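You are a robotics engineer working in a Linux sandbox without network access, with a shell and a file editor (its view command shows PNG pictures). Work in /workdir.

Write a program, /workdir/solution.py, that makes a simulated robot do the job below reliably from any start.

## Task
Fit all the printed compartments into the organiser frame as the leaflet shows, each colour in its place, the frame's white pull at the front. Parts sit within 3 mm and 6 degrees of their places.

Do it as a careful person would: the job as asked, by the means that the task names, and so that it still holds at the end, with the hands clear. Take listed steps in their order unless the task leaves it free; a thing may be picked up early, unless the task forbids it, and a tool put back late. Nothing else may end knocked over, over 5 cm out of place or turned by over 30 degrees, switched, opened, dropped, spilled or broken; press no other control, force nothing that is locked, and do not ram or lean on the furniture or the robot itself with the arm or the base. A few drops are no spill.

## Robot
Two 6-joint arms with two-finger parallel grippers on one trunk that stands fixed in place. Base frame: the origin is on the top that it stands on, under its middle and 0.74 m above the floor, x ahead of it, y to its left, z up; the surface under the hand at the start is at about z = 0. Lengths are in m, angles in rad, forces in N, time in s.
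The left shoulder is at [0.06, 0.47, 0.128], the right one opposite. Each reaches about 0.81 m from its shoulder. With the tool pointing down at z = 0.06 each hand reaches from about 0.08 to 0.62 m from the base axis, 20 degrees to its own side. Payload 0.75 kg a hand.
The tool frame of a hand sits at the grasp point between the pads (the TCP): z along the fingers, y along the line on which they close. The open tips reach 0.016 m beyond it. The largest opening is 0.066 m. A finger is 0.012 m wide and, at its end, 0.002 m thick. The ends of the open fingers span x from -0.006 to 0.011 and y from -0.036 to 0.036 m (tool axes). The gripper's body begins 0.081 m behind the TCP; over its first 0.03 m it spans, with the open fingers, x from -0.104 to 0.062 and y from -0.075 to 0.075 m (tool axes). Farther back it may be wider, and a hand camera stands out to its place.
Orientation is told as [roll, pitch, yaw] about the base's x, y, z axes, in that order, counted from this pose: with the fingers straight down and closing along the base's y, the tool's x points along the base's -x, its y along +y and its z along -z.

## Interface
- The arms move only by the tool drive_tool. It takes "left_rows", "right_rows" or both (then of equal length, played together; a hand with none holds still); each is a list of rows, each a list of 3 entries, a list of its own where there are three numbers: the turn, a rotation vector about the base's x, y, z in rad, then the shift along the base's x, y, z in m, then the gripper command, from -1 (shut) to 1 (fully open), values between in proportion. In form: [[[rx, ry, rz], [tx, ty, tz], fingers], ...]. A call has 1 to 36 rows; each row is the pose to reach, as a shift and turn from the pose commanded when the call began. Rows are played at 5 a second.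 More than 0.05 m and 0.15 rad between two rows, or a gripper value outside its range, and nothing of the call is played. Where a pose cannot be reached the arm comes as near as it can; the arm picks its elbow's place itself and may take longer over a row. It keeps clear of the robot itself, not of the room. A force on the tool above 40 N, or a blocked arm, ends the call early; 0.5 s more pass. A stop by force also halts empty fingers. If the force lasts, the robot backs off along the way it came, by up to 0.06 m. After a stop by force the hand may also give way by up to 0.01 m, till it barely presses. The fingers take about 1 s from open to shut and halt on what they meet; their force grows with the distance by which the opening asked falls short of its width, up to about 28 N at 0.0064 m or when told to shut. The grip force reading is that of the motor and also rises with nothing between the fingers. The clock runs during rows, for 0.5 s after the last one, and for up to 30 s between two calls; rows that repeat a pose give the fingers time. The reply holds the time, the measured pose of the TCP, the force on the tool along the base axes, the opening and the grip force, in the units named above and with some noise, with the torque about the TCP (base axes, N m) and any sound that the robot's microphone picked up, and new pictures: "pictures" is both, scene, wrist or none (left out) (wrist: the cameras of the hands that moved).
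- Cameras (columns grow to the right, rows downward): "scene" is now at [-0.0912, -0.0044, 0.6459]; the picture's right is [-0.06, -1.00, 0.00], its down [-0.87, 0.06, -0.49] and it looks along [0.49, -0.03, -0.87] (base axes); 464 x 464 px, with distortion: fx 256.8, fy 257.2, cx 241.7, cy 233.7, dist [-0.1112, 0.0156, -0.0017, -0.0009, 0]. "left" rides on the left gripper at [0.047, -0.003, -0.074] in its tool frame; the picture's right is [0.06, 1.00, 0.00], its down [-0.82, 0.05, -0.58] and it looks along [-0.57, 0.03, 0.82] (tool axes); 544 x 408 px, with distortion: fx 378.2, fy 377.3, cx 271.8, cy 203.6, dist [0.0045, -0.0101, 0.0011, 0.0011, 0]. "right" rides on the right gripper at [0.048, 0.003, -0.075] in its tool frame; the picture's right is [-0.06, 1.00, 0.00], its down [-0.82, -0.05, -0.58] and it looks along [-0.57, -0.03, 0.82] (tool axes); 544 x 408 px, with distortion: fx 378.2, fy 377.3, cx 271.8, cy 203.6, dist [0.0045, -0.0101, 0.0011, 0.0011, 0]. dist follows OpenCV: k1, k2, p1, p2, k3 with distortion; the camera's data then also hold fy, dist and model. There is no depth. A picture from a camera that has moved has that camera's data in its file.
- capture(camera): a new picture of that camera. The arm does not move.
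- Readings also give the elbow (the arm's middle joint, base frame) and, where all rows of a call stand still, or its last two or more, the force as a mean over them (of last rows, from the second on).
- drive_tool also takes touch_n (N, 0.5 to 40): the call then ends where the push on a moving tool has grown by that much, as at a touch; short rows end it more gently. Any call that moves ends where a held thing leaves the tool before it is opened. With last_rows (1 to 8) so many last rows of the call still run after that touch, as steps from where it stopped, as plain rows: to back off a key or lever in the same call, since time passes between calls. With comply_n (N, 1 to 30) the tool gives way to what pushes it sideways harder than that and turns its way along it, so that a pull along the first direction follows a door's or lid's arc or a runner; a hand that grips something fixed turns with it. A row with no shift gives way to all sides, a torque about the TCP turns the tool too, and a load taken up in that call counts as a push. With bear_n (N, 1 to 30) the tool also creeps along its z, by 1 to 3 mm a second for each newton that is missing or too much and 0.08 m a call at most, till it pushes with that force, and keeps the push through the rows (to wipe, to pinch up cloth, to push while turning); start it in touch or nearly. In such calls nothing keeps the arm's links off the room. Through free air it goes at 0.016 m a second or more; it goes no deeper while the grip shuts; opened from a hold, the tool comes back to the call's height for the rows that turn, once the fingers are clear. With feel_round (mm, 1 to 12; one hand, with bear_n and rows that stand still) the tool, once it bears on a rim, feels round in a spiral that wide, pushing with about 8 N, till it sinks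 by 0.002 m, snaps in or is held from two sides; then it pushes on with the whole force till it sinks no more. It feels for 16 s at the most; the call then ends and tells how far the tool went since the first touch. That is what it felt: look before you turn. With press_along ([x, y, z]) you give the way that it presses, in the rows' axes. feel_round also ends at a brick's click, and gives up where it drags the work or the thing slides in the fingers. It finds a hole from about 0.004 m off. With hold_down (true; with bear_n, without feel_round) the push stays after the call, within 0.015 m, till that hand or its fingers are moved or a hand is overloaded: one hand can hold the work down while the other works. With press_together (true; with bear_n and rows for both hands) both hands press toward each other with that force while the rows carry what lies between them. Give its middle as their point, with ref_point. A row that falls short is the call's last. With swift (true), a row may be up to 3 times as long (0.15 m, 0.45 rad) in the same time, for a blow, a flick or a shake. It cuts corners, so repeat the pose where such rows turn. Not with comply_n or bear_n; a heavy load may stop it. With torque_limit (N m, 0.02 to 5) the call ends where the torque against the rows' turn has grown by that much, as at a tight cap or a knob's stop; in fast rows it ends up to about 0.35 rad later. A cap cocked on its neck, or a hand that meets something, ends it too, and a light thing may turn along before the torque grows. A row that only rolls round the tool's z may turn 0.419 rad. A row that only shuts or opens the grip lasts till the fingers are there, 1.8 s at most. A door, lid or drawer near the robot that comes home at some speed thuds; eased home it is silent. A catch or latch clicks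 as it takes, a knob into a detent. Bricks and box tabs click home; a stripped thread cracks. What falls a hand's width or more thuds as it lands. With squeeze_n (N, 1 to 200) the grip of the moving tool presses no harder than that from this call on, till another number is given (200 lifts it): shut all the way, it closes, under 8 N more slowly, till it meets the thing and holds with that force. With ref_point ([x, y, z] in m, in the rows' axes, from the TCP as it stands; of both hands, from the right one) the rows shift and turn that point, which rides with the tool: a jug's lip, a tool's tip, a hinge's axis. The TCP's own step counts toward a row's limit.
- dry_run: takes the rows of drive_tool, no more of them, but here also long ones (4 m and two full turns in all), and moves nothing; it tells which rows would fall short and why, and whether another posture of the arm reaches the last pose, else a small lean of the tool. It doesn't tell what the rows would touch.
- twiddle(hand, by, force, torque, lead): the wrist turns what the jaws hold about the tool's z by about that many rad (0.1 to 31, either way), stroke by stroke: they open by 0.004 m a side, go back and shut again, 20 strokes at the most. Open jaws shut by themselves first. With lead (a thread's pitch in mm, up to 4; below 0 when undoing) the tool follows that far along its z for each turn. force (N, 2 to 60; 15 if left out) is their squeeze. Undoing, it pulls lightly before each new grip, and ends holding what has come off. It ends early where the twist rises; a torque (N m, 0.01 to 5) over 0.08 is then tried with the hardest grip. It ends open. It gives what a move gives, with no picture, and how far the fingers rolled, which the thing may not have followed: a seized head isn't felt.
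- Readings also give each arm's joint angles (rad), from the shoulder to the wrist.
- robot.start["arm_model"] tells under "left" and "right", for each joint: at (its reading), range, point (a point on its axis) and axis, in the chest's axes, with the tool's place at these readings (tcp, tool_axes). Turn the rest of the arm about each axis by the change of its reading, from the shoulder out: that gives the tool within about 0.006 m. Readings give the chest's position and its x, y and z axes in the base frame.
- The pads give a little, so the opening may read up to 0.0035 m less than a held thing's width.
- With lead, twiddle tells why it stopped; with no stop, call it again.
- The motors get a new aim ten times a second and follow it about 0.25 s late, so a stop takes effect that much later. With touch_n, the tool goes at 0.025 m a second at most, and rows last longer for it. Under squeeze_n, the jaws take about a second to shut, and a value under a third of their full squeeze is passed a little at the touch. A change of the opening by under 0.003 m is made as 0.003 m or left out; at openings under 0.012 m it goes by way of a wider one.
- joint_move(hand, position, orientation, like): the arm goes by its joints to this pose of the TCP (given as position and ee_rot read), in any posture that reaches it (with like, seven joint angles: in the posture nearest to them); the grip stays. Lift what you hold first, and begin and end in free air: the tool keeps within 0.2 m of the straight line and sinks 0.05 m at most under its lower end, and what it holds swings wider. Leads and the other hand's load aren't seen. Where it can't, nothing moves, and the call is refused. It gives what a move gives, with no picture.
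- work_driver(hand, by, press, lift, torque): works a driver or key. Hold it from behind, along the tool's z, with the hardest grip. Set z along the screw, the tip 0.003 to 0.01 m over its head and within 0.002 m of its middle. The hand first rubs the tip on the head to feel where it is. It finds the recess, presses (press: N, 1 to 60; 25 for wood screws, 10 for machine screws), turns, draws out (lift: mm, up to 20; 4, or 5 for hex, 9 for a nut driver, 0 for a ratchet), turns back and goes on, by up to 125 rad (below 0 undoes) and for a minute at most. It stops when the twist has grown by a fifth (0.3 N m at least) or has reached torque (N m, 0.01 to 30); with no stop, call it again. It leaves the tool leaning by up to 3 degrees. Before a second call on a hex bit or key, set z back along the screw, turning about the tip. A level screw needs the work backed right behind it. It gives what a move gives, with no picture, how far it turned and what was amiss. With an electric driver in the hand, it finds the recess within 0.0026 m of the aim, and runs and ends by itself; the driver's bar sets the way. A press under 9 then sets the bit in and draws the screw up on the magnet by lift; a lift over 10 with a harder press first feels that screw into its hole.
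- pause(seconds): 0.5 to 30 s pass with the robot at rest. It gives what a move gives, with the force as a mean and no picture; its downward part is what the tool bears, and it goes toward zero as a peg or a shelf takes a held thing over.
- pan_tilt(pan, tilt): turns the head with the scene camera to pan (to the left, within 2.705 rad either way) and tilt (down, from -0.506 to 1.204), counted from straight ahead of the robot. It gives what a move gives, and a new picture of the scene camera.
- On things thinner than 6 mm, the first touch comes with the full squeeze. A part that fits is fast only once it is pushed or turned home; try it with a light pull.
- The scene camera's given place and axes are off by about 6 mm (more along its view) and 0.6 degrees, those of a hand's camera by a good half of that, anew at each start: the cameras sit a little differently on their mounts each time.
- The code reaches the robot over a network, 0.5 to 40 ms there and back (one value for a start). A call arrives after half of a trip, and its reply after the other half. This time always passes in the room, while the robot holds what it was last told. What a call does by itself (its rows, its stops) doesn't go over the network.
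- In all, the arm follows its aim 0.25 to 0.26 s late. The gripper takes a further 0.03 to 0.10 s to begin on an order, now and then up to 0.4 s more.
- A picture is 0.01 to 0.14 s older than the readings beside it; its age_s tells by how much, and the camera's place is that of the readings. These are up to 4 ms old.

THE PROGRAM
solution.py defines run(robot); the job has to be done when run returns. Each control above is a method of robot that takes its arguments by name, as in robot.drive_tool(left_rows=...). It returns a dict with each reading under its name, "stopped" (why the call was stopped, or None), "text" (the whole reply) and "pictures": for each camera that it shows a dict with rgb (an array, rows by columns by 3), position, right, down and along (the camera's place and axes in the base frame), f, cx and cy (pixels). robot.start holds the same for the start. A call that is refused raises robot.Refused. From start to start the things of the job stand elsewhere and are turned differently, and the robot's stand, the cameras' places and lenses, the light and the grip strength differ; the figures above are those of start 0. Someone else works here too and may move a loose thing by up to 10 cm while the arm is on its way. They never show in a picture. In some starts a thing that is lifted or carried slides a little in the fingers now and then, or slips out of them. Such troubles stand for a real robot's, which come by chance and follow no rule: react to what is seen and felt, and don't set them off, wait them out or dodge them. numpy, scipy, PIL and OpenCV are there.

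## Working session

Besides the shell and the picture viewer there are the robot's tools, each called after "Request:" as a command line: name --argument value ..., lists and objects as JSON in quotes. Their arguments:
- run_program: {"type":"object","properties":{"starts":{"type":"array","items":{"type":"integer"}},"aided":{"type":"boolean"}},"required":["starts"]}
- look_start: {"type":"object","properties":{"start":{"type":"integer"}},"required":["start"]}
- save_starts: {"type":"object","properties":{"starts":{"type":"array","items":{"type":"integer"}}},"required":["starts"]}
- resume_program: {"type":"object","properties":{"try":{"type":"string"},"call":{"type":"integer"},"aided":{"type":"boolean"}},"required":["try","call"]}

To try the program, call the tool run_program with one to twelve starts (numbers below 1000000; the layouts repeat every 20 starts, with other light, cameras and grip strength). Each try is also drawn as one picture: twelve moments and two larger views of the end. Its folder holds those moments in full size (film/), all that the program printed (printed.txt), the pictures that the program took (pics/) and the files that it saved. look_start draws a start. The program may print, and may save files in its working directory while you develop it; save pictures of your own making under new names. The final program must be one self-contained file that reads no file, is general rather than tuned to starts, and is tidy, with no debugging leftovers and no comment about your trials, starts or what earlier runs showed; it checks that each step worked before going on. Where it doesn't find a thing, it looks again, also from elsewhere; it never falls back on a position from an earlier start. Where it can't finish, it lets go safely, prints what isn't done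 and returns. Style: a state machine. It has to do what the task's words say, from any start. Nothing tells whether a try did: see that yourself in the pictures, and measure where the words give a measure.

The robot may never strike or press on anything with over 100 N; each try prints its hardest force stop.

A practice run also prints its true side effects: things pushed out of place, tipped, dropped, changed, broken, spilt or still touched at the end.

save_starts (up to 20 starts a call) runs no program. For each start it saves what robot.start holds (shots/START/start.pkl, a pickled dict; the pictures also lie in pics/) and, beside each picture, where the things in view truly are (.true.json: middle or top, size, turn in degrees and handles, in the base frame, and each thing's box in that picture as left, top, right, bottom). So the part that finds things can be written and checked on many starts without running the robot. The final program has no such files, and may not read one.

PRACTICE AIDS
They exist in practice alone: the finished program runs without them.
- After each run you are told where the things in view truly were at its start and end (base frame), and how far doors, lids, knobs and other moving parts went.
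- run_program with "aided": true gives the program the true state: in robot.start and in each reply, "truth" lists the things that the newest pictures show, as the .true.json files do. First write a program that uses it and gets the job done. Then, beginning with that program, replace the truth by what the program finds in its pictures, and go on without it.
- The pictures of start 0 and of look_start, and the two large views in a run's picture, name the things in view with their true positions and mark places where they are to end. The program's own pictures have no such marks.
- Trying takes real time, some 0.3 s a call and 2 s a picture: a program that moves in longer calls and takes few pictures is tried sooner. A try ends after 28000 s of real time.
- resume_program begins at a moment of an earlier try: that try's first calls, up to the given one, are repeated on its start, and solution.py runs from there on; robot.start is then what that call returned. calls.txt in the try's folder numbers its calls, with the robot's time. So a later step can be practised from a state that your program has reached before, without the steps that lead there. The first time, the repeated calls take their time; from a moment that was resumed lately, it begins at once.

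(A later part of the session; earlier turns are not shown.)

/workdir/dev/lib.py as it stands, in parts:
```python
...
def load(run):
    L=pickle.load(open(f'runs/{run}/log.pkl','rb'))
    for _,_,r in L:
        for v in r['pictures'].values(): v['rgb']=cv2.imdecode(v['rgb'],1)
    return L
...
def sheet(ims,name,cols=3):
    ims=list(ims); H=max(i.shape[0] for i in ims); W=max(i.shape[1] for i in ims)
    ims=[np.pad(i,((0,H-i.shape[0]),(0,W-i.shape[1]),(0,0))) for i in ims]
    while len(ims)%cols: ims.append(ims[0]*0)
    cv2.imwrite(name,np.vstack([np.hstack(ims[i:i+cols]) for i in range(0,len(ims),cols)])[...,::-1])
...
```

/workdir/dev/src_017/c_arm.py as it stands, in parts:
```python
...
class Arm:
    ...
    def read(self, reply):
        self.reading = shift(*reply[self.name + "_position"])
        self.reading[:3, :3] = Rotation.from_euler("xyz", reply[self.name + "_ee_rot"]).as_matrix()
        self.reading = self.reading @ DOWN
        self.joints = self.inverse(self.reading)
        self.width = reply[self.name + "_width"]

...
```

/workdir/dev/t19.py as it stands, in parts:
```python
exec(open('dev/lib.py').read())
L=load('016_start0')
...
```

Request:
run_program --starts '[1,2,3,45,47,48]'

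```text
start 1: the program ran to its end; ended at 619 s after 222 calls; force stops 0; side effects: none; picture: runs/018_start1/film.png
truly, at the start (base frame, m): organiser frame middle [0.367, 0.076, 0.014], turned -92.0 degrees; corner compartment middle [0.458, 0.425, 0.028], turned 3.0 degrees; long compartment middle [0.494, -0.236, 0.028], turned -93.0 degrees; square compartment middle [0.289, -0.139, 0.028], turned -85.0 degrees; double compartment middle [0.474, 0.284, 0.028], turned -87.0 degrees; double compartment middle [0.392, -0.175, 0.028], turned -3.0 degrees; double compartment middle [0.284, 0.295, 0.028], turned 3.0 degrees; square compartment middle [0.357, 0.281, 0.028], turned 180.0 degrees; square compartment middle [0.275, -0.244, 0.028], turned 30.0 degrees; corner compartment middle [0.386, -0.292, 0.028], turned -93.0 degrees; square compartment middle [0.278, 0.435, 0.028], turned -83.0 degrees; square compartment middle [0.357, 0.389, 0.028], turned -77.0 degrees; parts board middle [0.389, -0.23, 0.005], turned -93.0 degrees; parts board middle [0.386, 0.36, 0.005], turned -87.0 degrees; leaflet middle [0.673, 0.082, 0.133], turned -90.0 degrees
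truly, at the end (base frame, m): organiser frame middle [0.293, 0.038, 0.014], turned -88.0 degrees; corner compartment middle [0.342, 0.108, 0.027], turned -88.0 degrees; long compartment middle [0.368, -0.004, 0.027], turned 93.0 degrees; square compartment middle [0.23, 0.081, 0.027], turned -87.0 degrees; double compartment middle [0.299, 0.038, 0.027], turned -88.0 degrees; double compartment middle [0.325, -0.028, 0.027], turned 92.0 degrees; double compartment middle [0.25, 0.126, 0.027], turned 92.0 degrees; square compartment middle [0.275, 0.082, 0.027], turned 3.0 degrees; square compartment middle [0.279, -0.008, 0.027], turned 92.0 degrees; corner compartment middle [0.257, -0.03, 0.027], turned -88.0 degrees; square compartment middle [0.32, 0.084, 0.027], turned -178.0 degrees; square compartment middle [0.231, 0.035, 0.027], turned -88.0 degrees; parts board middle [0.386, 0.36, 0.005], turned -87.0 degrees; parts board middle [0.389, -0.23, 0.005], turned -93.0 degrees
slide_frame: @10 the frame is not where it was
carry: @28 the right arm stopped: stopped in row 9 (right hand): the he
appr 33 teal rescue38 tilt 91
appr 48 teal direct tilt 7
carry: @67 DROP orange 6
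appr 71 orange direct tilt 41
carry: @113 DROP yellow 9
appr 120 yellow direct tilt 60
carry: @153 DROP green 18
carry: @205 DROP grey 2
ins 2 3 2 2 3 2 2 2 2 3 4
All compartments are fitted.
real 921 s

start 2: the program ran to its end; ended at 480 s after 193 calls; force stops 0; side effects: none; picture: runs/018_start2/film.png
truly, at the start (base frame, m): organiser frame middle [0.419, 0.067, 0.014], turned -9.0 degrees; corner compartment middle [0.468, 0.45, 0.028], turned -119.0 degrees; long compartment middle [0.482, -0.236, 0.028], turned -89.0 degrees; square compartment middle [0.27, -0.157, 0.028], turned -81.0 degrees; double compartment middle [0.461, 0.271, 0.028], turned 169.0 degrees; double compartment middle [0.376, -0.184, 0.028], turned 1.0 degrees; double compartment middle [0.288, 0.304, 0.028], turned 1.0 degrees; square compartment middle [0.371, 0.286, 0.028], turned -95.0 degrees; square compartment middle [0.272, -0.247, 0.028], turned -94.0 degrees; corner compartment middle [0.379, -0.301, 0.028], turned -89.0 degrees; square compartment middle [0.285, 0.444, 0.028], turned -85.0 degrees; square compartment middle [0.363, 0.395, 0.028], turned -79.0 degrees; parts board middle [0.377, -0.239, 0.005], turned -89.0 degrees; parts board middle [0.391, 0.366, 0.005], turned -89.0 degrees; leaflet middle [0.682, 0.157, 0.133], turned -90.0 degrees
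truly, at the end (base frame, m): organiser frame middle [0.289, 0.024, 0.014], turned -90.0 degrees; corner compartment middle [0.34, 0.091, 0.027], turned -90.0 degrees; long compartment middle [0.362, -0.022, 0.027], turned -90.0 degrees; square compartment middle [0.227, 0.069, 0.027], turned -89.0 degrees; double compartment middle [0.294, 0.024, 0.027], turned 90.0 degrees; double compartment middle [0.317, -0.044, 0.027], turned 90.0 degrees; double compartment middle [0.249, 0.114, 0.027], turned 89.0 degrees; square compartment middle [0.272, 0.068, 0.027], turned 90.0 degrees; square compartment middle [0.272, -0.021, 0.027], turned 180.0 degrees; corner compartment middle [0.25, -0.044, 0.027], turned -90.0 degrees; square compartment middle [0.318, 0.069, 0.027], turned 180.0 degrees; square compartment middle [0.227, 0.023, 0.027], turned -90.0 degrees; parts board middle [0.391, 0.366, 0.005], turned -89.0 degrees; parts board middle [0.377, -0.239, 0.005], turned -89.0 degrees
carry: @24 DROP teal 9
appr 28 teal direct tilt 23
carry: @33 the right arm stopped: stopped in row 5 (right hand): the he
carry: @105 DROP purple 14
appr 109 purple direct tilt 36
carry: @128 DROP green 6
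ins 2 2 2 4 2 2 2 2 2 4 2
All compartments are fitted.
real 727 s

start 3: the program ran to its end; ended at 452 s after 192 calls; force stops 0; side effects: none; picture: runs/018_start3/film.png
truly, at the start (base frame, m): organiser frame middle [0.372, -0.054, 0.014], turned -99.0 degrees; corner compartment middle [0.477, 0.265, 0.028], turned 14.0 degrees; long compartment middle [0.494, -0.344, 0.028], turned -87.0 degrees; square compartment middle [0.292, -0.291, 0.028], turned 63.0 degrees; double compartment middle [0.496, 0.134, 0.028], turned -77.0 degrees; double compartment middle [0.388, -0.277, 0.028], turned 176.0 degrees; double compartment middle [0.296, 0.176, 0.028], turned -1.0 degrees; square compartment middle [0.378, 0.155, 0.028], turned -97.0 degrees; square compartment middle [0.284, -0.362, 0.028], turned -92.0 degrees; corner compartment middle [0.393, -0.412, 0.028], turned -87.0 degrees; square compartment middle [0.287, 0.284, 0.028], turned 132.0 degrees; square compartment middle [0.374, 0.265, 0.028], turned -81.0 degrees; parts board middle [0.402, 0.234, 0.005], turned -91.0 degrees; parts board middle [0.389, -0.35, 0.005], turned -87.0 degrees; leaflet middle [0.672, -0.025, 0.133], turned -88.0 degrees
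truly, at the end (base frame, m): organiser frame middle [0.271, -0.028, 0.014], turned -93.0 degrees; corner compartment middle [0.326, 0.037, 0.027], turned -93.0 degrees; long compartment middle [0.343, -0.077, 0.027], turned -93.0 degrees; square compartment middle [0.212, 0.019, 0.027], turned 87.0 degrees; double compartment middle [0.278, -0.029, 0.027], turned -93.0 degrees; double compartment middle [0.297, -0.097, 0.027], turned -93.0 degrees; double compartment middle [0.236, 0.063, 0.027], turned 88.0 degrees; square compartment middle [0.257, 0.017, 0.027], turned -91.0 degrees; square compartment middle [0.254, -0.072, 0.027], turned -93.0 degrees; corner compartment middle [0.229, -0.094, 0.027], turned -92.0 degrees; square compartment middle [0.303, 0.015, 0.027], turned 87.0 degrees; square compartment middle [0.21, -0.025, 0.027], turned -93.0 degrees; parts board middle [0.389, -0.35, 0.005], turned -87.0 degrees; parts board middle [0.402, 0.234, 0.005], turned -91.0 degrees
carry: @47 DROP blue 4
carry: @108 DROP green 6
carry: @141 DROP pink 18
appr 145 pink direct tilt 6
carry: @164 DROP yellow 15
ins 3 2 3 3 6 2 4 2 3 2 3
All compartments are fitted.
real 717 s

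start 45: the program ran to its end; ended at 428 s after 178 calls; force stops 0; side effects: none; picture: runs/018_start45/film.png
truly, at the start (base frame, m): organiser frame middle [0.405, -0.015, 0.014], turned -90.0 degrees; corner compartment middle [0.47, 0.332, 0.028], turned 5.0 degrees; long compartment middle [0.486, -0.283, 0.028], turned -82.0 degrees; square compartment middle [0.266, -0.229, 0.028], turned -74.0 degrees; double compartment middle [0.509, 0.204, 0.028], turned 102.0 degrees; double compartment middle [0.374, -0.244, 0.028], turned 8.0 degrees; double compartment middle [0.301, 0.196, 0.028], turned 5.0 degrees; square compartment middle [0.386, 0.194, 0.028], turned 76.0 degrees; square compartment middle [0.279, -0.318, 0.028], turned -87.0 degrees; corner compartment middle [0.391, -0.36, 0.028], turned -82.0 degrees; square compartment middle [0.3, 0.34, 0.028], turned -85.0 degrees; square compartment middle [0.37, 0.292, 0.028], turned -75.0 degrees; parts board middle [0.4, 0.264, 0.005], turned -85.0 degrees; parts board middle [0.382, -0.298, 0.005], turned -82.0 degrees; leaflet middle [0.675, -0.015, 0.133], turned -90.0 degrees
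truly, at the end (base frame, m): organiser frame middle [0.284, -0.015, 0.014], turned -93.0 degrees; corner compartment middle [0.34, 0.05, 0.027], turned -94.0 degrees; long compartment middle [0.355, -0.064, 0.027], turned -94.0 degrees; square compartment middle [0.226, 0.035, 0.027], turned -93.0 degrees; double compartment middle [0.29, -0.014, 0.027], turned 86.0 degrees; double compartment middle [0.309, -0.083, 0.027], turned 87.0 degrees; double compartment middle [0.25, 0.078, 0.027], turned 87.0 degrees; square compartment middle [0.27, 0.031, 0.027], turned -4.0 degrees; square compartment middle [0.265, -0.058, 0.027], turned -3.0 degrees; corner compartment middle [0.241, -0.08, 0.027], turned -93.0 degrees; square compartment middle [0.316, 0.029, 0.027], turned -94.0 degrees; square compartment middle [0.223, -0.01, 0.027], turned -93.0 degrees; parts board middle [0.382, -0.298, 0.005], turned -82.0 degrees; parts board middle [0.4, 0.264, 0.005], turned -85.0 degrees
carry: @47 DROP orange 15
appr 51 orange direct tilt 21
carry: @69 DROP blue 19
appr 73 blue seated tilt 1
carry: @104 DROP purple 8
ins 3 2 3 3 3 2 3 2 2 4
All compartments are fitted.
real 683 s

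start 47: the program ran to its end; ended at 750 s after 260 calls; force stops 0; side effects: none; picture: runs/018_start47/film.png
truly, at the start (base frame, m): organiser frame middle [0.387, -0.065, 0.014], turned -96.0 degrees; corner compartment middle [0.472, 0.278, 0.028], turned -2.0 degrees; long compartment middle [0.477, -0.386, 0.028], turned -101.0 degrees; square compartment middle [0.287, -0.262, 0.028], turned -93.0 degrees; double compartment middle [0.474, 0.147, 0.028], turned -173.0 degrees; double compartment middle [0.384, -0.312, 0.028], turned -11.0 degrees; double compartment middle [0.288, 0.163, 0.028], turned -2.0 degrees; square compartment middle [0.37, 0.14, 0.028], turned -98.0 degrees; square compartment middle [0.27, -0.35, 0.028], turned -106.0 degrees; corner compartment middle [0.362, -0.426, 0.028], turned -101.0 degrees; square compartment middle [0.293, 0.303, 0.028], turned -88.0 degrees; square compartment middle [0.382, 0.234, 0.028], turned -110.0 degrees; parts board middle [0.374, -0.366, 0.005], turned -101.0 degrees; parts board middle [0.395, 0.219, 0.005], turned -92.0 degrees; leaflet middle [0.668, -0.082, 0.133], turned -89.0 degrees
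truly, at the end (base frame, m): organiser frame middle [0.272, -0.047, 0.014], turned -94.0 degrees; corner compartment middle [0.328, 0.018, 0.027], turned -94.0 degrees; long compartment middle [0.342, -0.096, 0.027], turned -94.0 degrees; square compartment middle [0.214, 0.002, 0.027], turned -93.0 degrees; double compartment middle [0.279, -0.047, 0.027], turned 86.0 degrees; double compartment middle [0.297, -0.116, 0.027], turned 86.0 degrees; double compartment middle [0.239, 0.046, 0.027], turned 86.0 degrees; square compartment middle [0.257, 0.0, 0.032], turned -92.0 degrees; square compartment middle [0.253, -0.09, 0.027], turned -94.0 degrees; corner compartment middle [0.228, -0.112, 0.027], turned -94.0 degrees; square compartment middle [0.304, -0.004, 0.027], turned -94.0 degrees; square compartment middle [0.21, -0.043, 0.027], turned -93.0 degrees; parts board middle [0.374, -0.366, 0.005], turned -101.0 degrees; parts board middle [0.395, 0.219, 0.005], turned -92.0 degrees
grip: @19 the teal part is not where it was
carry: @101 DROP green 14
grip: @106 the green part is not where it was
appr 110 green rescue44 tilt 90
carry: @155 DROP pink 15
appr 159 pink direct tilt 20
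carry: @177 DROP yellow 9
appr 181 yellow rescue2 tilt 0
grip: @182 the yellow part is not where it was
appr 186 yellow rescue2 tilt 0
carry: @219 the right arm stopped: stopped in row 10 (right hand): the h
doubt 236 ['green']
approach: @238 the right hand finds no grip on the green part
approach: @248 the left hand finds no grip on the green part
approach: @255 the left hand finds no grip on the green part
ins 2 2 3 4 3 2 3 3 3 6 2
Not fitted: green
real 1184 s

start 48: the program ran to its end; ended at 706 s after 262 calls; force stops 0; side effects: none; picture: runs/018_start48/film.png
truly, at the start (base frame, m): organiser frame middle [0.383, 0.031, 0.014], turned -93.0 degrees; corner compartment middle [0.463, 0.376, 0.028], turned 3.0 degrees; long compartment middle [0.461, -0.272, 0.028], turned -98.0 degrees; square compartment middle [0.265, -0.159, 0.028], turned -90.0 degrees; double compartment middle [0.48, 0.235, 0.028], turned -87.0 degrees; double compartment middle [0.365, -0.203, 0.028], turned -8.0 degrees; double compartment middle [0.289, 0.245, 0.028], turned 3.0 degrees; square compartment middle [0.373, 0.229, 0.028], turned -93.0 degrees; square compartment middle [0.267, -0.266, 0.028], turned -156.0 degrees; corner compartment middle [0.349, -0.319, 0.028], turned -98.0 degrees; square compartment middle [0.282, 0.385, 0.028], turned -83.0 degrees; square compartment middle [0.362, 0.339, 0.028], turned -77.0 degrees; parts board middle [0.357, -0.258, 0.005], turned -98.0 degrees; parts board middle [0.391, 0.31, 0.005], turned -87.0 degrees; leaflet middle [0.679, 0.05, 0.133], turned -90.0 degrees
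truly, at the end (base frame, m): organiser frame middle [0.268, 0.038, 0.014], turned -95.0 degrees; corner compartment middle [0.324, 0.101, 0.027], turned -95.0 degrees; long compartment middle [0.336, -0.014, 0.027], turned -95.0 degrees; square compartment middle [0.21, 0.089, 0.027], turned -96.0 degrees; double compartment middle [0.273, 0.038, 0.027], turned 85.0 degrees; double compartment middle [0.29, -0.032, 0.027], turned 85.0 degrees; double compartment middle [0.237, 0.132, 0.027], turned 84.0 degrees; square compartment middle [0.256, 0.085, 0.027], turned -6.0 degrees; square compartment middle [0.247, -0.005, 0.027], turned -95.0 degrees; corner compartment middle [0.223, -0.025, 0.027], turned -96.0 degrees; square compartment middle [0.3, 0.08, 0.027], turned -96.0 degrees; square compartment middle [0.206, 0.044, 0.027], turned -95.0 degrees; parts board middle [0.391, 0.31, 0.005], turned -87.0 degrees; parts board middle [0.357, -0.258, 0.005], turned -98.0 degrees
carry: @37 DROP orange 10
carry: @74 DROP red 5
appr 78 red rescue38 tilt 91
carry: @113 DROP yellow 3
carry: @147 DROP green 8
appr 160 green rescue38 tilt 90
appr 178 green direct tilt 17
carry: @194 DROP white 15
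carry: @246 DROP grey 4
ins 3 2 2 2 2 3 3 2 2 3 3
All compartments are fitted.
real 1070 s
```

```bash
cd /workdir && HOOK="hook_drop" timeout 570 python dev/replay.py 018_start47 240 135,136,137,159,236,238 125 2>&1 | grep -v "search\|sight_frame" | cut -c1-130 | head -190
```

```text
[125] grip r at [ 411. -315.   77.] err [-1.6  1.6 -0.  -1.4 -0.4 -0.7] w65.5
   [125] fit fit_part n132 sup 0.93 cnt 82 [ 0.3  0.2 -0.1  2.8 -1.7  0.9] spread 0.66 0.14
[126] grip r at [ 414. -319.   69.] err [-0.2 -0.2  0.2  0.4 -1.2  0.7] w65.5
[127] grip r at [ 413. -317.   48.] err [ 0.3  0.2  0.  -0.7  0.2 -0.5] w65.5
[129] travel r at [269.  -4. 115.] err [-0.6  0.3 -0.2 -1.6  0.  -5.8] w42.6
   [129] fit fit_part n132 sup 0.81 cnt 52 [ 0.1  0.1  0.1  0.1 -0.  -0. ] spread 0.45 0.12
[130] ease r at [274.  -3.  93.] err [ 0.1 -0.2  0.1  3.3 -0.2  0.6] w42.6
   [130] fit fit_part n132 sup 0.87 cnt 56 [ 0.1 -0.1 -0.  -0.  -0.  -0. ] spread 0.48 0.10
[131] ease r at [270.  -2.  92.] err [ 0.1 -0.2  0.2 -0.3  0.4 -0.6] w42.6
   [131] fit fit_part n132 sup 0.90 cnt 58 [ 0. -0.  0. -0.  0.  0.] spread 0.47 0.10
[132] entered r at [271.  -3.  74.] err [-0.1  0.  -0.   0.3 -0.6  0.6] w42.6
[133] lower r at [272.  -4.  65.] err [-0.1  0.  -0.2 -0.2 -0.7  0.3] w42.6
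   [133] fit fit_part n132 sup 0.93 cnt 59 [ 0.   0.1  0.   0.  -0.  -0. ] spread 0.48 0.09
[135] release r at [272.  -4.  99.] err [-0.4  0.3 -0.3  0.6  0.2 -1.3] w53.6
   [135] fit fit_part n132 sup 0.92 cnt 71 [ 0.3  0.3 -0.   0.8 -1.4 -0.3] spread 1.03 0.20
[136] park r at [ 268. -459.  210.] err [ 1.8 -0.   0.1 -1.9  1.  10.4] w53.6
[137] travel l at [234.  37. 147.] err [ 0.6  0.2 -0.   0.5  1.  -7.6] w65.5
   [137] fit overlook_frame n3760 sup 0.65 cnt 746 [-0.2  0.2  1.3  0.4  0.5 -0.3] spread 0.05 0.07
   [137] fit overlook_frame n3760 sup 0.65 cnt 745 [-0.  0. -0. -0. -0.  0.] spread 0.05 0.07
[138] travel l at [281. 217. 148.] err [-0.7  1.   0.3  1.6 -0.4  6.2] w65.5
   [138] fit fit_part n220 sup 0.85 cnt 130 [ 0.  0.  0.  0. -0. -0.] spread 0.71 0.37
[139] grip l at [279. 157.  75.] err [-0.  -0.2 -0.2 -1.6  0.5 -3.3] w65.5
   [139] fit fit_part n220 sup 0.93 cnt 117 [-0.3 -0.1  0.1  1.2  0.   1. ] spread 0.46 0.12
[140] grip l at [283. 157.  70.] err [ 0.2  0.1 -0.1  1.   0.8  0.2] w65.5
[141] grip l at [280. 156.  51.] err [ 0.2  0.1  0.  -1.4 -0.7  1.1] w65.5
[143] travel l at [233.  41. 119.] err [ 2.1 -0.3 -0.1 -2.5 -1.5 -3.1] w42.6
   [143] fit fit_part n220 sup 0.88 cnt 103 [-0.1  0.1  0.1  0.1 -0.  -0.4] spread 0.32 0.07
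[144] ease l at [238.  44.  94.] err [-0.3 -0.1  0.2  1.9  0.7  0.3] w42.6
   [144] fit fit_part n220 sup 0.88 cnt 103 [-0. -0. -0. -0.  0.  0.] spread 0.32 0.07
[145] ease l at [234.  43.  95.] err [ 0.4  0.   0.1 -1.5  0.1 -0.2] w42.6
   [145] fit fit_part n220 sup 0.86 cnt 101 [ 0.  0.  0. -0. -0.  0.] spread 0.32 0.07
[146] entered l at [236.  43.  76.] err [ 0.1  0.  -0.4  0.9 -0.2  0.5] w42.6
[147] lower l at [238.  42.  66.] err [ 0.   0.  -0.3  1.1  0.5  1.2] w42.6
   [147] fit fit_part n220 sup 0.85 cnt 99 [-0.1 -0.1 -0.   0.   0.  -0.1] spread 0.33 0.07
[149] release l at [239.  43. 100.] err [-0.1  0.1 -0.2  1.5  0.9 -0.3] w53.6
   [149] fit fit_part n220 sup 0.91 cnt 107 [-0.3 -0.4  0.1  0.2 -0.6 -0.7] spread 0.63 0.20
[150] travel l at [318. 248. 148.] err [-0.7  0.5  0.2 -0.8 -1.8  6.4] w65.5
   [150] fit fit_part n132 sup 0.86 cnt 76 [ 0.1  0.1  0.   0.1  0.  -0.1] spread 1.08 0.43
[151] grip l at [381. 227.  75.] err [ 0.   0.1 -0.1 -0.2  0.8 -2.9] w65.5
   [151] fit fit_part n132 sup 0.98 cnt 86 [ 0.  -0.4  0.  -0.6  0.5  1.3] spread 0.63 0.12
[152] grip l at [380. 228.  49.] err [-0.1  0.2 -0.2 -0.4  0.3 -0.5] w65.5
[154] carry l at [237.  10. 115.] err [ 0.9 -0.1 -0.2 -2.2 -0.3 -5.2] w42.6
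carry: @155 DROP pink 15
[156] park l at [271. 458. 210.] err [-1.6 -0.4  0.2  0.8 -1.6 10.4] w49.6
   [157] fit find_frame n3980 sup 0.61 cnt 860 [-0.   0.  -0.6 -1.3 -8.7 -0. ] spread 0.08 0.58
[158] travel l at [214.  25. 146.] err [ 0.9 -0.1 -0.   1.5  1.6 -8.2] w65.5
   [158] fit overlook_frame n3980 sup 0.57 cnt 630 [ 0.   0.2 -1.6 -0.7  2.   0.2] spread 0.06 0.07
   [158] fit overlook_frame n3980 sup 0.57 cnt 630 [ 0.  0. -0. -0. -0.  0.] spread 0.06 0.07
[159] travel l at [218.   3. 141.] err [ 2.4 -0.9 -0.2  1.2 -0.9 -1.3] w65.5
   [159] fit fit_part n132 sup 0.48 cnt 29 [-0.   0.1  0.2  0.7  0.3 -0.5] spread 2.59 3.33
   [159] fit fit_part n132 sup 0.44 cnt 33 [-2.9 -0.3  0.6  5.3 -2.   4. ] spread 0.88 1.47
   [159] fit fit_part n132 sup 0.84 cnt 74 [ 0.  0. -0. -0. -0.  0.] spread 0.35 0.21
appr 159 pink direct tilt 20
[160] grip l at [250.  56. 112.] err [-0.8  1.2  0.2  0.5  0.3  2. ] w65.5
   [160] fit fit_part n132 sup 0.85 cnt 75 [ 0.2 -0.4 -0.1 -0.9 -0.3 -0.9] spread 0.80 0.15
[161] grip l at [246.  46.  81.] err [ 0.2 -0.  -0.1 -1.5  0.6  0.1] w65.5
[163] travel l at [202. -45. 116.] err [ 0.6  0.1 -0.5 -2.   0.4 -3.8] w43.3
   [163] fit fit_part n132 sup 0.84 cnt 51 [-0.7  2.   3.4 -0.4  0.1 -0.8] spread 0.53 0.11
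[164] ease l at [205. -44.  90.] err [ 0.  -0.2  0.2  2.2  0.9 -2. ] w43.3
   [164] fit fit_part n132 sup 0.89 cnt 54 [ 0.5  0.   0.4  0.  -0.  -0. ] spread 0.45 0.11
[165] ease l at [203. -46.  94.] err [ 0.  -0.  -0.2  0.1 -0.1  1.9] w43.3
   [165] fit fit_part n132 sup 0.88 cnt 54 [ 0.2  0.   0.1 -0.  -0.  -0. ] spread 0.45 0.11
[166] entered l at [202. -45.  75.] err [-0.3 -0.1 -0.  -0.7  0.   1.1] w43.3
[167] lower l at [204. -45.  48.] err [-0.7 -0.2  0.2 -0.3  0.   2.4] w43.3
   [167] fit fit_part n132 sup 0.90 cnt 45 [-0.  -0.1 -0.  -0.1  0.   0.1] spread 0.49 0.26
[169] release l at [202. -46.  99.] err [ 0.2  0.  -0.1 -0.6 -1.  -0.8] w54.3
   [169] fit fit_part n132 sup 0.88 cnt 68 [ 0.2  0.5  0.1 -0.   0.6 -0.6] spread 0.82 0.26
[170] park l at [268. 459. 211.] err [-1.8  0.3  0.4 -1.6 -0.7 11.3] w54.3
[171] travel r at [ 315. -139.  148.] err [-0.7  1.1  0.1  1.1 -0.3 -6.4] w65.5
   [171] fit overlook_frame n4112 sup 0.65 cnt 719 [-0.5  0.2  1.6 -1.2 -0.2 -0. ] spread 0.04 0.06
   [171] fit overlook_frame n4112 sup 0.65 cnt 717 [ 0.  0. -0. -0.  0. -0.] spread 0.04 0.06
[172] travel r at [ 242. -258.  147.] err [-2.  -0.4 -0.1 -0.3 -0.9  5.1] w65.5
   [172] fit fit_part n132 sup 0.95 cnt 83 [-0.1  0.  -0.   0.   0.  -0.1] spread 1.02 0.41
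[173] grip r at [ 300. -267.   77.] err [-0.1  0.4  0.1 -1.  -0.3 -2.1] w65.5
   [173] fit fit_part n132 sup 0.99 cnt 87 [ 0.1  0.1  0.2 -1.   1.2  0.3] spread 0.69 0.13
[174] grip r at [ 300. -266.   50.] err [ 0.1  0.1 -0.   0.4 -0.2  0.6] w65.5
[176] carry r at [ 263. -131.  119.] err [-0.4 -0.2  0.1  0.3  1.1 -2. ] w42.6
carry: @177 DROP yellow 9
[178] park r at [ 270. -459.  205.] err [ 1.2  0.2 -0.2 -0.2  0.5  4.8] w49.6
   [179] fit find_frame n4112 sup 0.62 cnt 872 [-0.   0.   0.3 -0.5 -6.  -0. ] spread 0.08 0.57
[180] travel r at [201. -77. 149.] err [-1.2 -0.3  0.1  1.5 -1.2 -5.2] w65.5
   [180] fit overlook_frame n4112 sup 0.63 cnt 713 [ 0.1 -0.5 -0.7  1.3 -1.1  1.1] spread 0.05 0.07
   [180] fit overlook_frame n4112 sup 0.63 cnt 713 [ 0.  -0.1 -0.   0.   0.1 -0.1] spread 0.05 0.07
[181] travel r at [ 217. -179.  144.] err [ 0.5  0.8 -0.2  0.2  0.2  2.2] w65.5
   [181] fit fit_part n132 sup 1.00 cnt 22 [ 0. -0. -0.  0.  0.  0.] spread 1063.85 2279.45
appr 181 yellow rescue2 tilt 0
[182] grip r at [ 241. -135.   71.] err [-1.9  0.5  0.3 -1.9 -0.3 -1. ] w24.9
   [182] fit fit_part n132 sup 0.00 cnt 0 [-0.  0.  0. -0. -0.  0.] spread inf inf
   [182] fit fit_part n132 sup 0.00 cnt 0 [-0.  0.  0. -0. -0.  0.] spread inf inf
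grip: @182 the yellow part is not where it was
[183] park r at [ 271. -458.  203.] err [ 0.6  1.6 -0.3  0.9  1.7  3.2] w24.9
   [184] fit find_frame n4112 sup 0.62 cnt 870 [-0.   0.   0.3 -0.5 -6.  -0. ] spread 0.08 0.57
[185] travel r at [ 247. -132.  150.] err [-0.5  0.4 -0.1  1.3 -1.5 -4.8] w66.0
   [185] fit overlook_frame n4112 sup 0.62 cnt 697 [-0.5 -0.1 -0.3  2.5 -0.2  0.5] spread 0.05 0.07
   [185] fit overlook_frame n4112 sup 0.62 cnt 696 [-0. -0.  0.  0. -0.  0.] spread 0.05 0.07
[186] travel r at [ 250. -197.  144.] err [ 0.5  0.2 -0.2  0.2  0.1  2.4] w66.0
   [186] fit fit_part n132 sup 0.94 cnt 70 [-0.1 -0.1  0.  -0.   0.  -0. ] spread 1.07 0.57
appr 186 yellow rescue2 tilt 0
[187] grip r at [ 239. -132.   78.] err [-0.1 -0.1  0.3 -1.  -0.3 -1.7] w24.1
   [187] fit fit_part n132 sup 0.94 cnt 44 [-0.6  0.3 -0.2 -0.6  0.2  0.2] spread 0.72 0.29
[188] grip r at [ 238. -133.   50.] err [-0.3  0.4 -0.1 -0.9 -0.9 -0.1] w24.1
[190] set_down r at [ 239. -134.  121.] err [-0.3  0.2 -0.5  0.2 -0.9 -1.5] w1.8
   [190] fit fit_part n132 sup 0.94 cnt 40 [ 0.3 -0.8  0.1 -0.2  0.4  0.2] spread 1.39 1.06
[191] travel r at [ 281. -305.  127.] err [ 0.6 -0.   0.4 -0.2  0.1  4.2] w1.8
[192] set_down r at [ 279. -305.   71.] err [ 0.   0.5 -0.2 -1.8  0.5  0.5] w1.8
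[193] set_down r at [ 281. -305.   50.] err [-0.  -0.3 -0.1 -0.1 -0.2  3. ] w1.8
[195] park r at [ 272. -457.  201.] err [-0.9  0.   0.2  1.6  2.6  0.6] w15.8
   [196] fit find_frame n4112 sup 0.65 cnt 912 [-0.   0.   0.4 -0.6 -5.1 -0. ] spread 0.08 0.56
[197] travel r at [ 245. -133.  149.] err [-0.5  0.5 -0.  -0.4 -2.6 -5.2] w65.5
   [197] fit overlook_frame n4112 sup 0.65 cnt 734 [-0.5  0.  -0.3  2.8 -0.1  0.9] spread 0.05 0.07
   [197] fit overlook_frame n4112 sup 0.65 cnt 734 [-0. -0.  0. -0. -0. -0.] spread 0.05 0.07
[198] travel r at [ 330. -356.  146.] err [ 0.8  1.4 -0.2 -0.3  1.1  4.4] w65.5
   [198] fit fit_part n132 sup 0.97 cnt 85 [-0.  -0.  -0.1 -0.   0.1 -0.1] spread 0.31 0.39
[199] grip r at [ 302. -308.   76.] err [-1.4  1.1  0.2 -1.  -1.4 -1.5] w65.5
   [199] fit fit_part n132 sup 0.99 cnt 87 [ 0.1  0.5  0.2  2.2 -1.5  0.9] spread 0.66 0.13
[200] grip r at [ 306. -307.   69.] err [-0.1 -0.3  0.   0.5  1.  -0.1] w65.5
[201] grip r at [ 304. -309.   49.] err [-0.  -0.1  0.2 -1.  -0.8  0.5] w65.5
[203] travel r at [226.  -1. 115.] err [-0.9  0.2  0.1 -1.2 -1.4 -6.9] w42.6
   [203] fit fit_part n132 sup 0.95 cnt 61 [ 0.2  0.   0.1  0.4 -0.1 -0.5] spread 0.46 0.09
[204] ease r at [229.   1.  94.] err [ 0.3 -0.2  0.1  2.1  0.8  0.7] w42.6
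   [204] fit fit_part n132 sup 0.95 cnt 61 [ 0.1  0.   0.   0.  -0.   0. ] spread 0.45 0.09
[205] ease r at [228.  -0.  92.] err [-0.4  0.1 -0.1  0.8 -0.9 -1.6] w42.6
   [205] fit fit_part n132 sup 0.92 cnt 59 [-0. -0. -0.  0. -0. -0.] spread 0.47 0.10
[206] ease r at [228.   0.  92.] err [-0.2 -0.  -0.   0.6 -0.5 -0.5] w42.6
   [206] fit fit_part n132 sup 0.92 cnt 59 [-0.  0.  0.  0.  0. -0.] spread 0.47 0.10
[207] entered r at [223.   3.  81.] err [ 0.6  0.  -0.1 -4.   2.1  7.1] w42.6
   [208] fit fit_part n132 sup 0.92 cnt 59 [-0.  0. -0.  0. -0. -0.] spread 0.47 0.10
[209] entered r at [220.   3.  78.] err [ 0.4  0.   0.3 -5.6  1.4  3.1] w42.6
[210] lower r at [222.   3.  67.] err [ 0.3 -0.2  0.2 -3.9  1.1  1.2] w42.6
   [210] fit fit_part n132 sup 0.92 cnt 59 [ 0.  -0.1 -0.  -0.   0.   0. ] spread 0.47 0.10
[211] lower r at [228.  -1.  72.] err [-0.1 -0.2  0.  -1.1 -0.5  0.1] w42.6
[212] lower r at [228.  -1.  67.] err [ 0.4 -0.1  0.1 -0.9 -0.4  2.2] w42.6
   [212] fit fit_part n132 sup 0.91 cnt 58 [-0.   0.1 -0.   0.  -0.  -0. ] spread 0.47 0.10
[214] release r at [228.  -1. 101.] err [-0.   0.1 -0.2  0.5  0.3  0.5] w53.6
   [214] fit fit_part n132 sup 0.93 cnt 70 [-0.  -0.2  0.2  1.5 -0.5 -1.3] spread 1.32 0.21
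[215] travel r at [ 350. -487.  150.] err [ 1.   2.7  0.2 -1.6  1.8  7.6] w65.5
   [215] fit fit_part n308 sup 0.88 cnt 193 [-0. -0.  0. -0.  0. -0.] spread 0.35 0.19
[216] grip r at [ 352. -407.   78.] err [-0.2 -0.3  0.1 -0.3  0.5 -0.1] w65.5
   [216] fit fit_part n308 sup 0.96 cnt 124 [ 0.6  0.5 -0.2 -0.9  0.1  0.4] spread 0.34 0.19
[217] grip r at [ 351. -407.   49.] err [ 0.   0.  -0.1 -1.4 -0.2 -0. ] w65.5
carry: @219 the right arm stopped: stopped in row 10 (right hand): the h
[221] park r at [ 269. -458.  202.] err [-0.4 -0.2  0.1 -0.9  2.4  2. ] w16.1
   [222] fit find_frame n4244 sup 0.64 cnt 888 [-0.   0.   1.3  0.1 -4.8 -0. ] spread 0.08 0.57
[223] travel r at [ 315. -139.  148.] err [-0.7  0.9 -0.   0.2 -1.5 -6.3] w65.8
   [223] fit overlook_frame n4244 sup 0.67 cnt 765 [-0.2  0.2  0.7 -1.3 -0.4 -0.2] spread 0.04 0.06
   [223] fit overlook_frame n4244 sup 0.67 cnt 763 [ 0. -0.  0.  0.  0. -0.] spread 0.04 0.06
[224] travel r at [ 357. -279.  145.] err [ 1.   0.4 -0.   0.6 -0.   3. ] w65.8
   [224] fit fit_part n308 sup 0.82 cnt 168 [-0.  0.  0. -0. -0. -0.] spread 0.29 0.30
[225] grip r at [ 306. -209.   79.] err [-0.7 -0.1 -0.1 -0.6 -1.3 -0.1] w65.8
   [225] fit fit_part n308 sup 0.93 cnt 123 [ 0.6  0.3 -0.  -0.9  0.7  0.7] spread 0.34 0.19
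[226] grip r at [ 307. -207.   48.] err [-0.4  0.2  0.5 -0.8 -0.  -1. ] w65.8
[228] travel r at [217. -94. 115.] err [-0.7  0.1  0.4 -1.  -0.2 -3. ] w42.8
   [228] fit fit_part n308 sup 0.91 cnt 90 [-0.1  0.1 -0.1  0.  -0.  -0. ] spread 0.35 0.10
[229] ease r at [218. -94.  91.] err [ 0.3 -0.2 -0.1  1.2  0.3  0.1] w42.8
   [229] fit fit_part n308 sup 0.92 cnt 92 [-0.1  0.2  0.   0.  -0.   0. ] spread 0.35 0.10
[230] entered r at [217. -95.  71.] err [ 0.1 -0.1  0.1  0.2 -0.6 -0.2] w42.8
[231] lower r at [218. -94.  63.] err [ 0.1 -0.   0.1  0.1 -0.9  0.1] w42.8
   [231] fit fit_part n308 sup 0.91 cnt 90 [-0.  -0.1 -0.  -0.   0.  -0. ] spread 0.34 0.10
[232] lower r at [216. -93.  70.] err [-0.4  0.2 -0.1  0.5 -0.9 -0.6] w42.8
[233] lower r at [216. -93.  64.] err [-0.3 -0.1 -0.1  1.  -0.7  0.6] w42.8
   [233] fit fit_part n308 sup 0.91 cnt 90 [ 0. -0.  0. -0. -0.  0.] spread 0.34 0.10
[235] release r at [217. -94. 100.] err [-0.4 -0.  -0.3  1.  -0.7 -0.2] w53.7
   [235] fit fit_part n308 sup 0.94 cnt 121 [-0.5  0.1  0.3 -0.1  1.  -0.5] spread 0.49 0.29
[236] travel r at [ 316. -135.  155.] err [ 0.2  1.1 -0.   0.8  0.3 -0.3] w65.7
   [236] fit overlook_frame n4552 sup 0.69 cnt 763 [-0.3 -0.1  1.9 -0.7 -0.2 -1. ] spread 0.05 0.06
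   [236] fit overlook_frame n4552 sup 0.69 cnt 762 [ 0. -0.  0.  0.  0. -0.] spread 0.05 0.06
   [236] fit fit_part n308 sup 0.97 cnt 124 [-0.1  0.6  0.3 -0.3 -0.  -1.2] spread 0.75 0.43
   [236] fit fit_part n308 sup 0.83 cnt 126 [-0.5 -0.6  0.3 -1.2  0.4 -0.6] spread 0.24 0.50
   [236] fit fit_part n220 sup 0.95 cnt 109 [ 0.2  0.   0.2 -0.4  0.3 -1. ] spread 0.83 0.50
   [236] fit fit_part n220 sup 0.92 cnt 112 [-0.3 -0.4 -0.2 -1.1 -0.2 -1.2] spread 0.52 0.57
   [236] fit fit_part n132 sup 0.94 cnt 62 [ 0.1 -0.5 -0.2 -0.7 -0.1 -0.7] spread 0.94 0.97
   [236] fit fit_part n132 sup 0.97 cnt 64 [ 0.4 -0.4  0.1 -0.9 -0.7 -1.3] spread 0.89 1.18
   [236] fit fit_part n132 sup 0.38 cnt 25 [-0.3  0.4  0.2  2.3 -3.2 -0.1] spread 2.71 6.83
   [236] fit fit_part n220 sup 0.75 cnt 95 [ 0.4 -0.4  0.  -0.9 -0.2 -0.2] spread 0.56 1.09
   [236] fit fit_part n132 sup 0.90 cnt 60 [ 0.2 -0.7  0.3  0.3 -1.2 -0.8] spread 0.75 1.59
   [236] fit fit_part n132 sup 0.87 cnt 61 [ 0.5 -0.7  0.3 -0.2 -0.6 -1. ] spread 0.78 1.77
   [236] fit fit_part n308 sup 0.96 cnt 116 [-0.1  0.1  0.2 -0.  -1.1 -1.3] spread 0.34 0.39
doubt 236 ['green']
[237] travel r at [319. -19. 138.] err [ 0.1  1.2  0.2 -2.3  1.6 -2.9] w65.7
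   [237] fit fit_part n132 sup 0.48 cnt 31 [-0.4  1.  -0.1  0.1  0.1  0. ] spread 90.91 57.54
   [237] fit fit_part n132 sup 0.49 cnt 33 [-0.8  2.5 -0.3  0.3  0.5  0.3] spread 89.31 51.38
   [237] fit fit_part n208 sup 0.84 cnt 42 [ 0.4 -0.  -0.1 -0.  -0.1 -0.1] spread 1.44 0.98
[238] travel r at [296.  21. 147.] err [-0.3  1.6  0.5  0.8 -0.1 -3.4] w65.7
   [238] fit fit_part n132 sup 0.62 cnt 30 [-0.9 -0.7  0.1 -0.4  0.9  1.8] spread 4.08 2.96
   [238] fit fit_part n132 sup 0.63 cnt 30 [ 0.3 -0.1  0.4 -0.6  1.3  3. ] spread 5.43 3.29
approach: @238 the right hand finds no grip on the green part
[240] park r at [ 270. -460.  211.] err [-0.6  2.4 -0.5 -0.2  0.5 11.4] w65.7
end
[array([ 0.1, -0.2,  0.1, -2.4,  0.3,  1.8]), array([ 0.2,  0.4, -0.2, -1.8, -2.2, -1.2])] [array([-7.8, -3.3], dtype=float32), ar
```

View /workdir/dev/a.png

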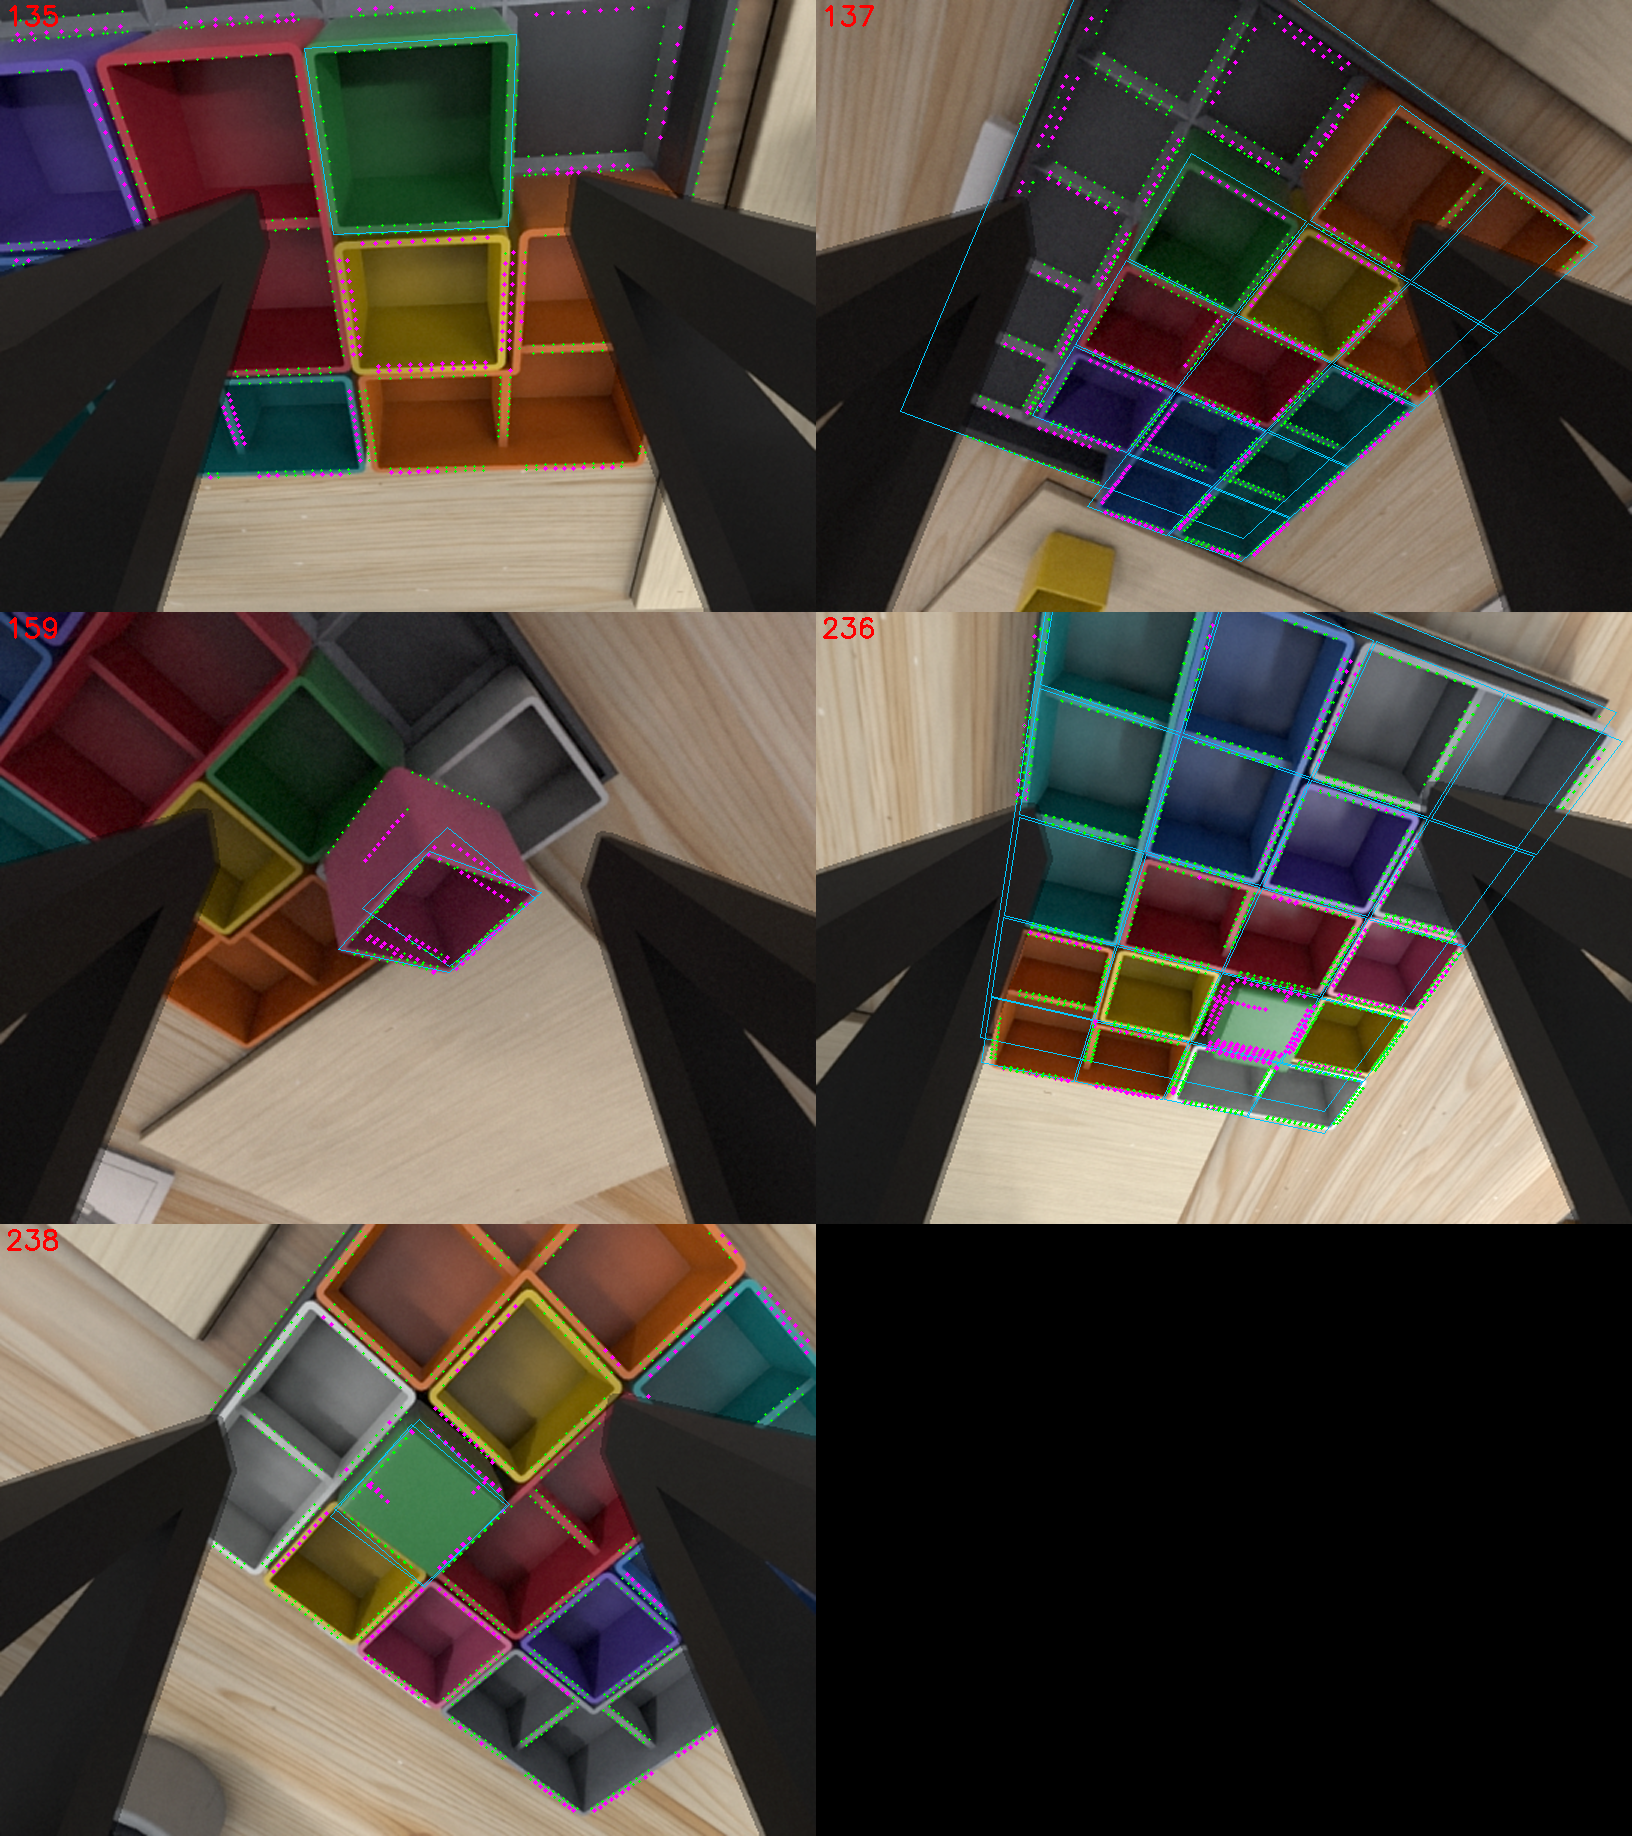

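```bash
cd /workdir && python - <<'EOF'
exec(open('dev/lib.py').read())
L=load('018_start47')
ims=[]
for k in range(158,224):
    for c,v in L[k][2]['pictures'].items():
        if k in (160,163,164,169,171,180,185,197,203,208,214,223):
            im=v['rgb'].copy(); cv2.putText(im,f'{k} {c}',(5,25),0,.9,(255,0,0),2); ims.append(im)
sheet(ims,'dev/a.png',3)
EOF
```

```text
(no output)
```

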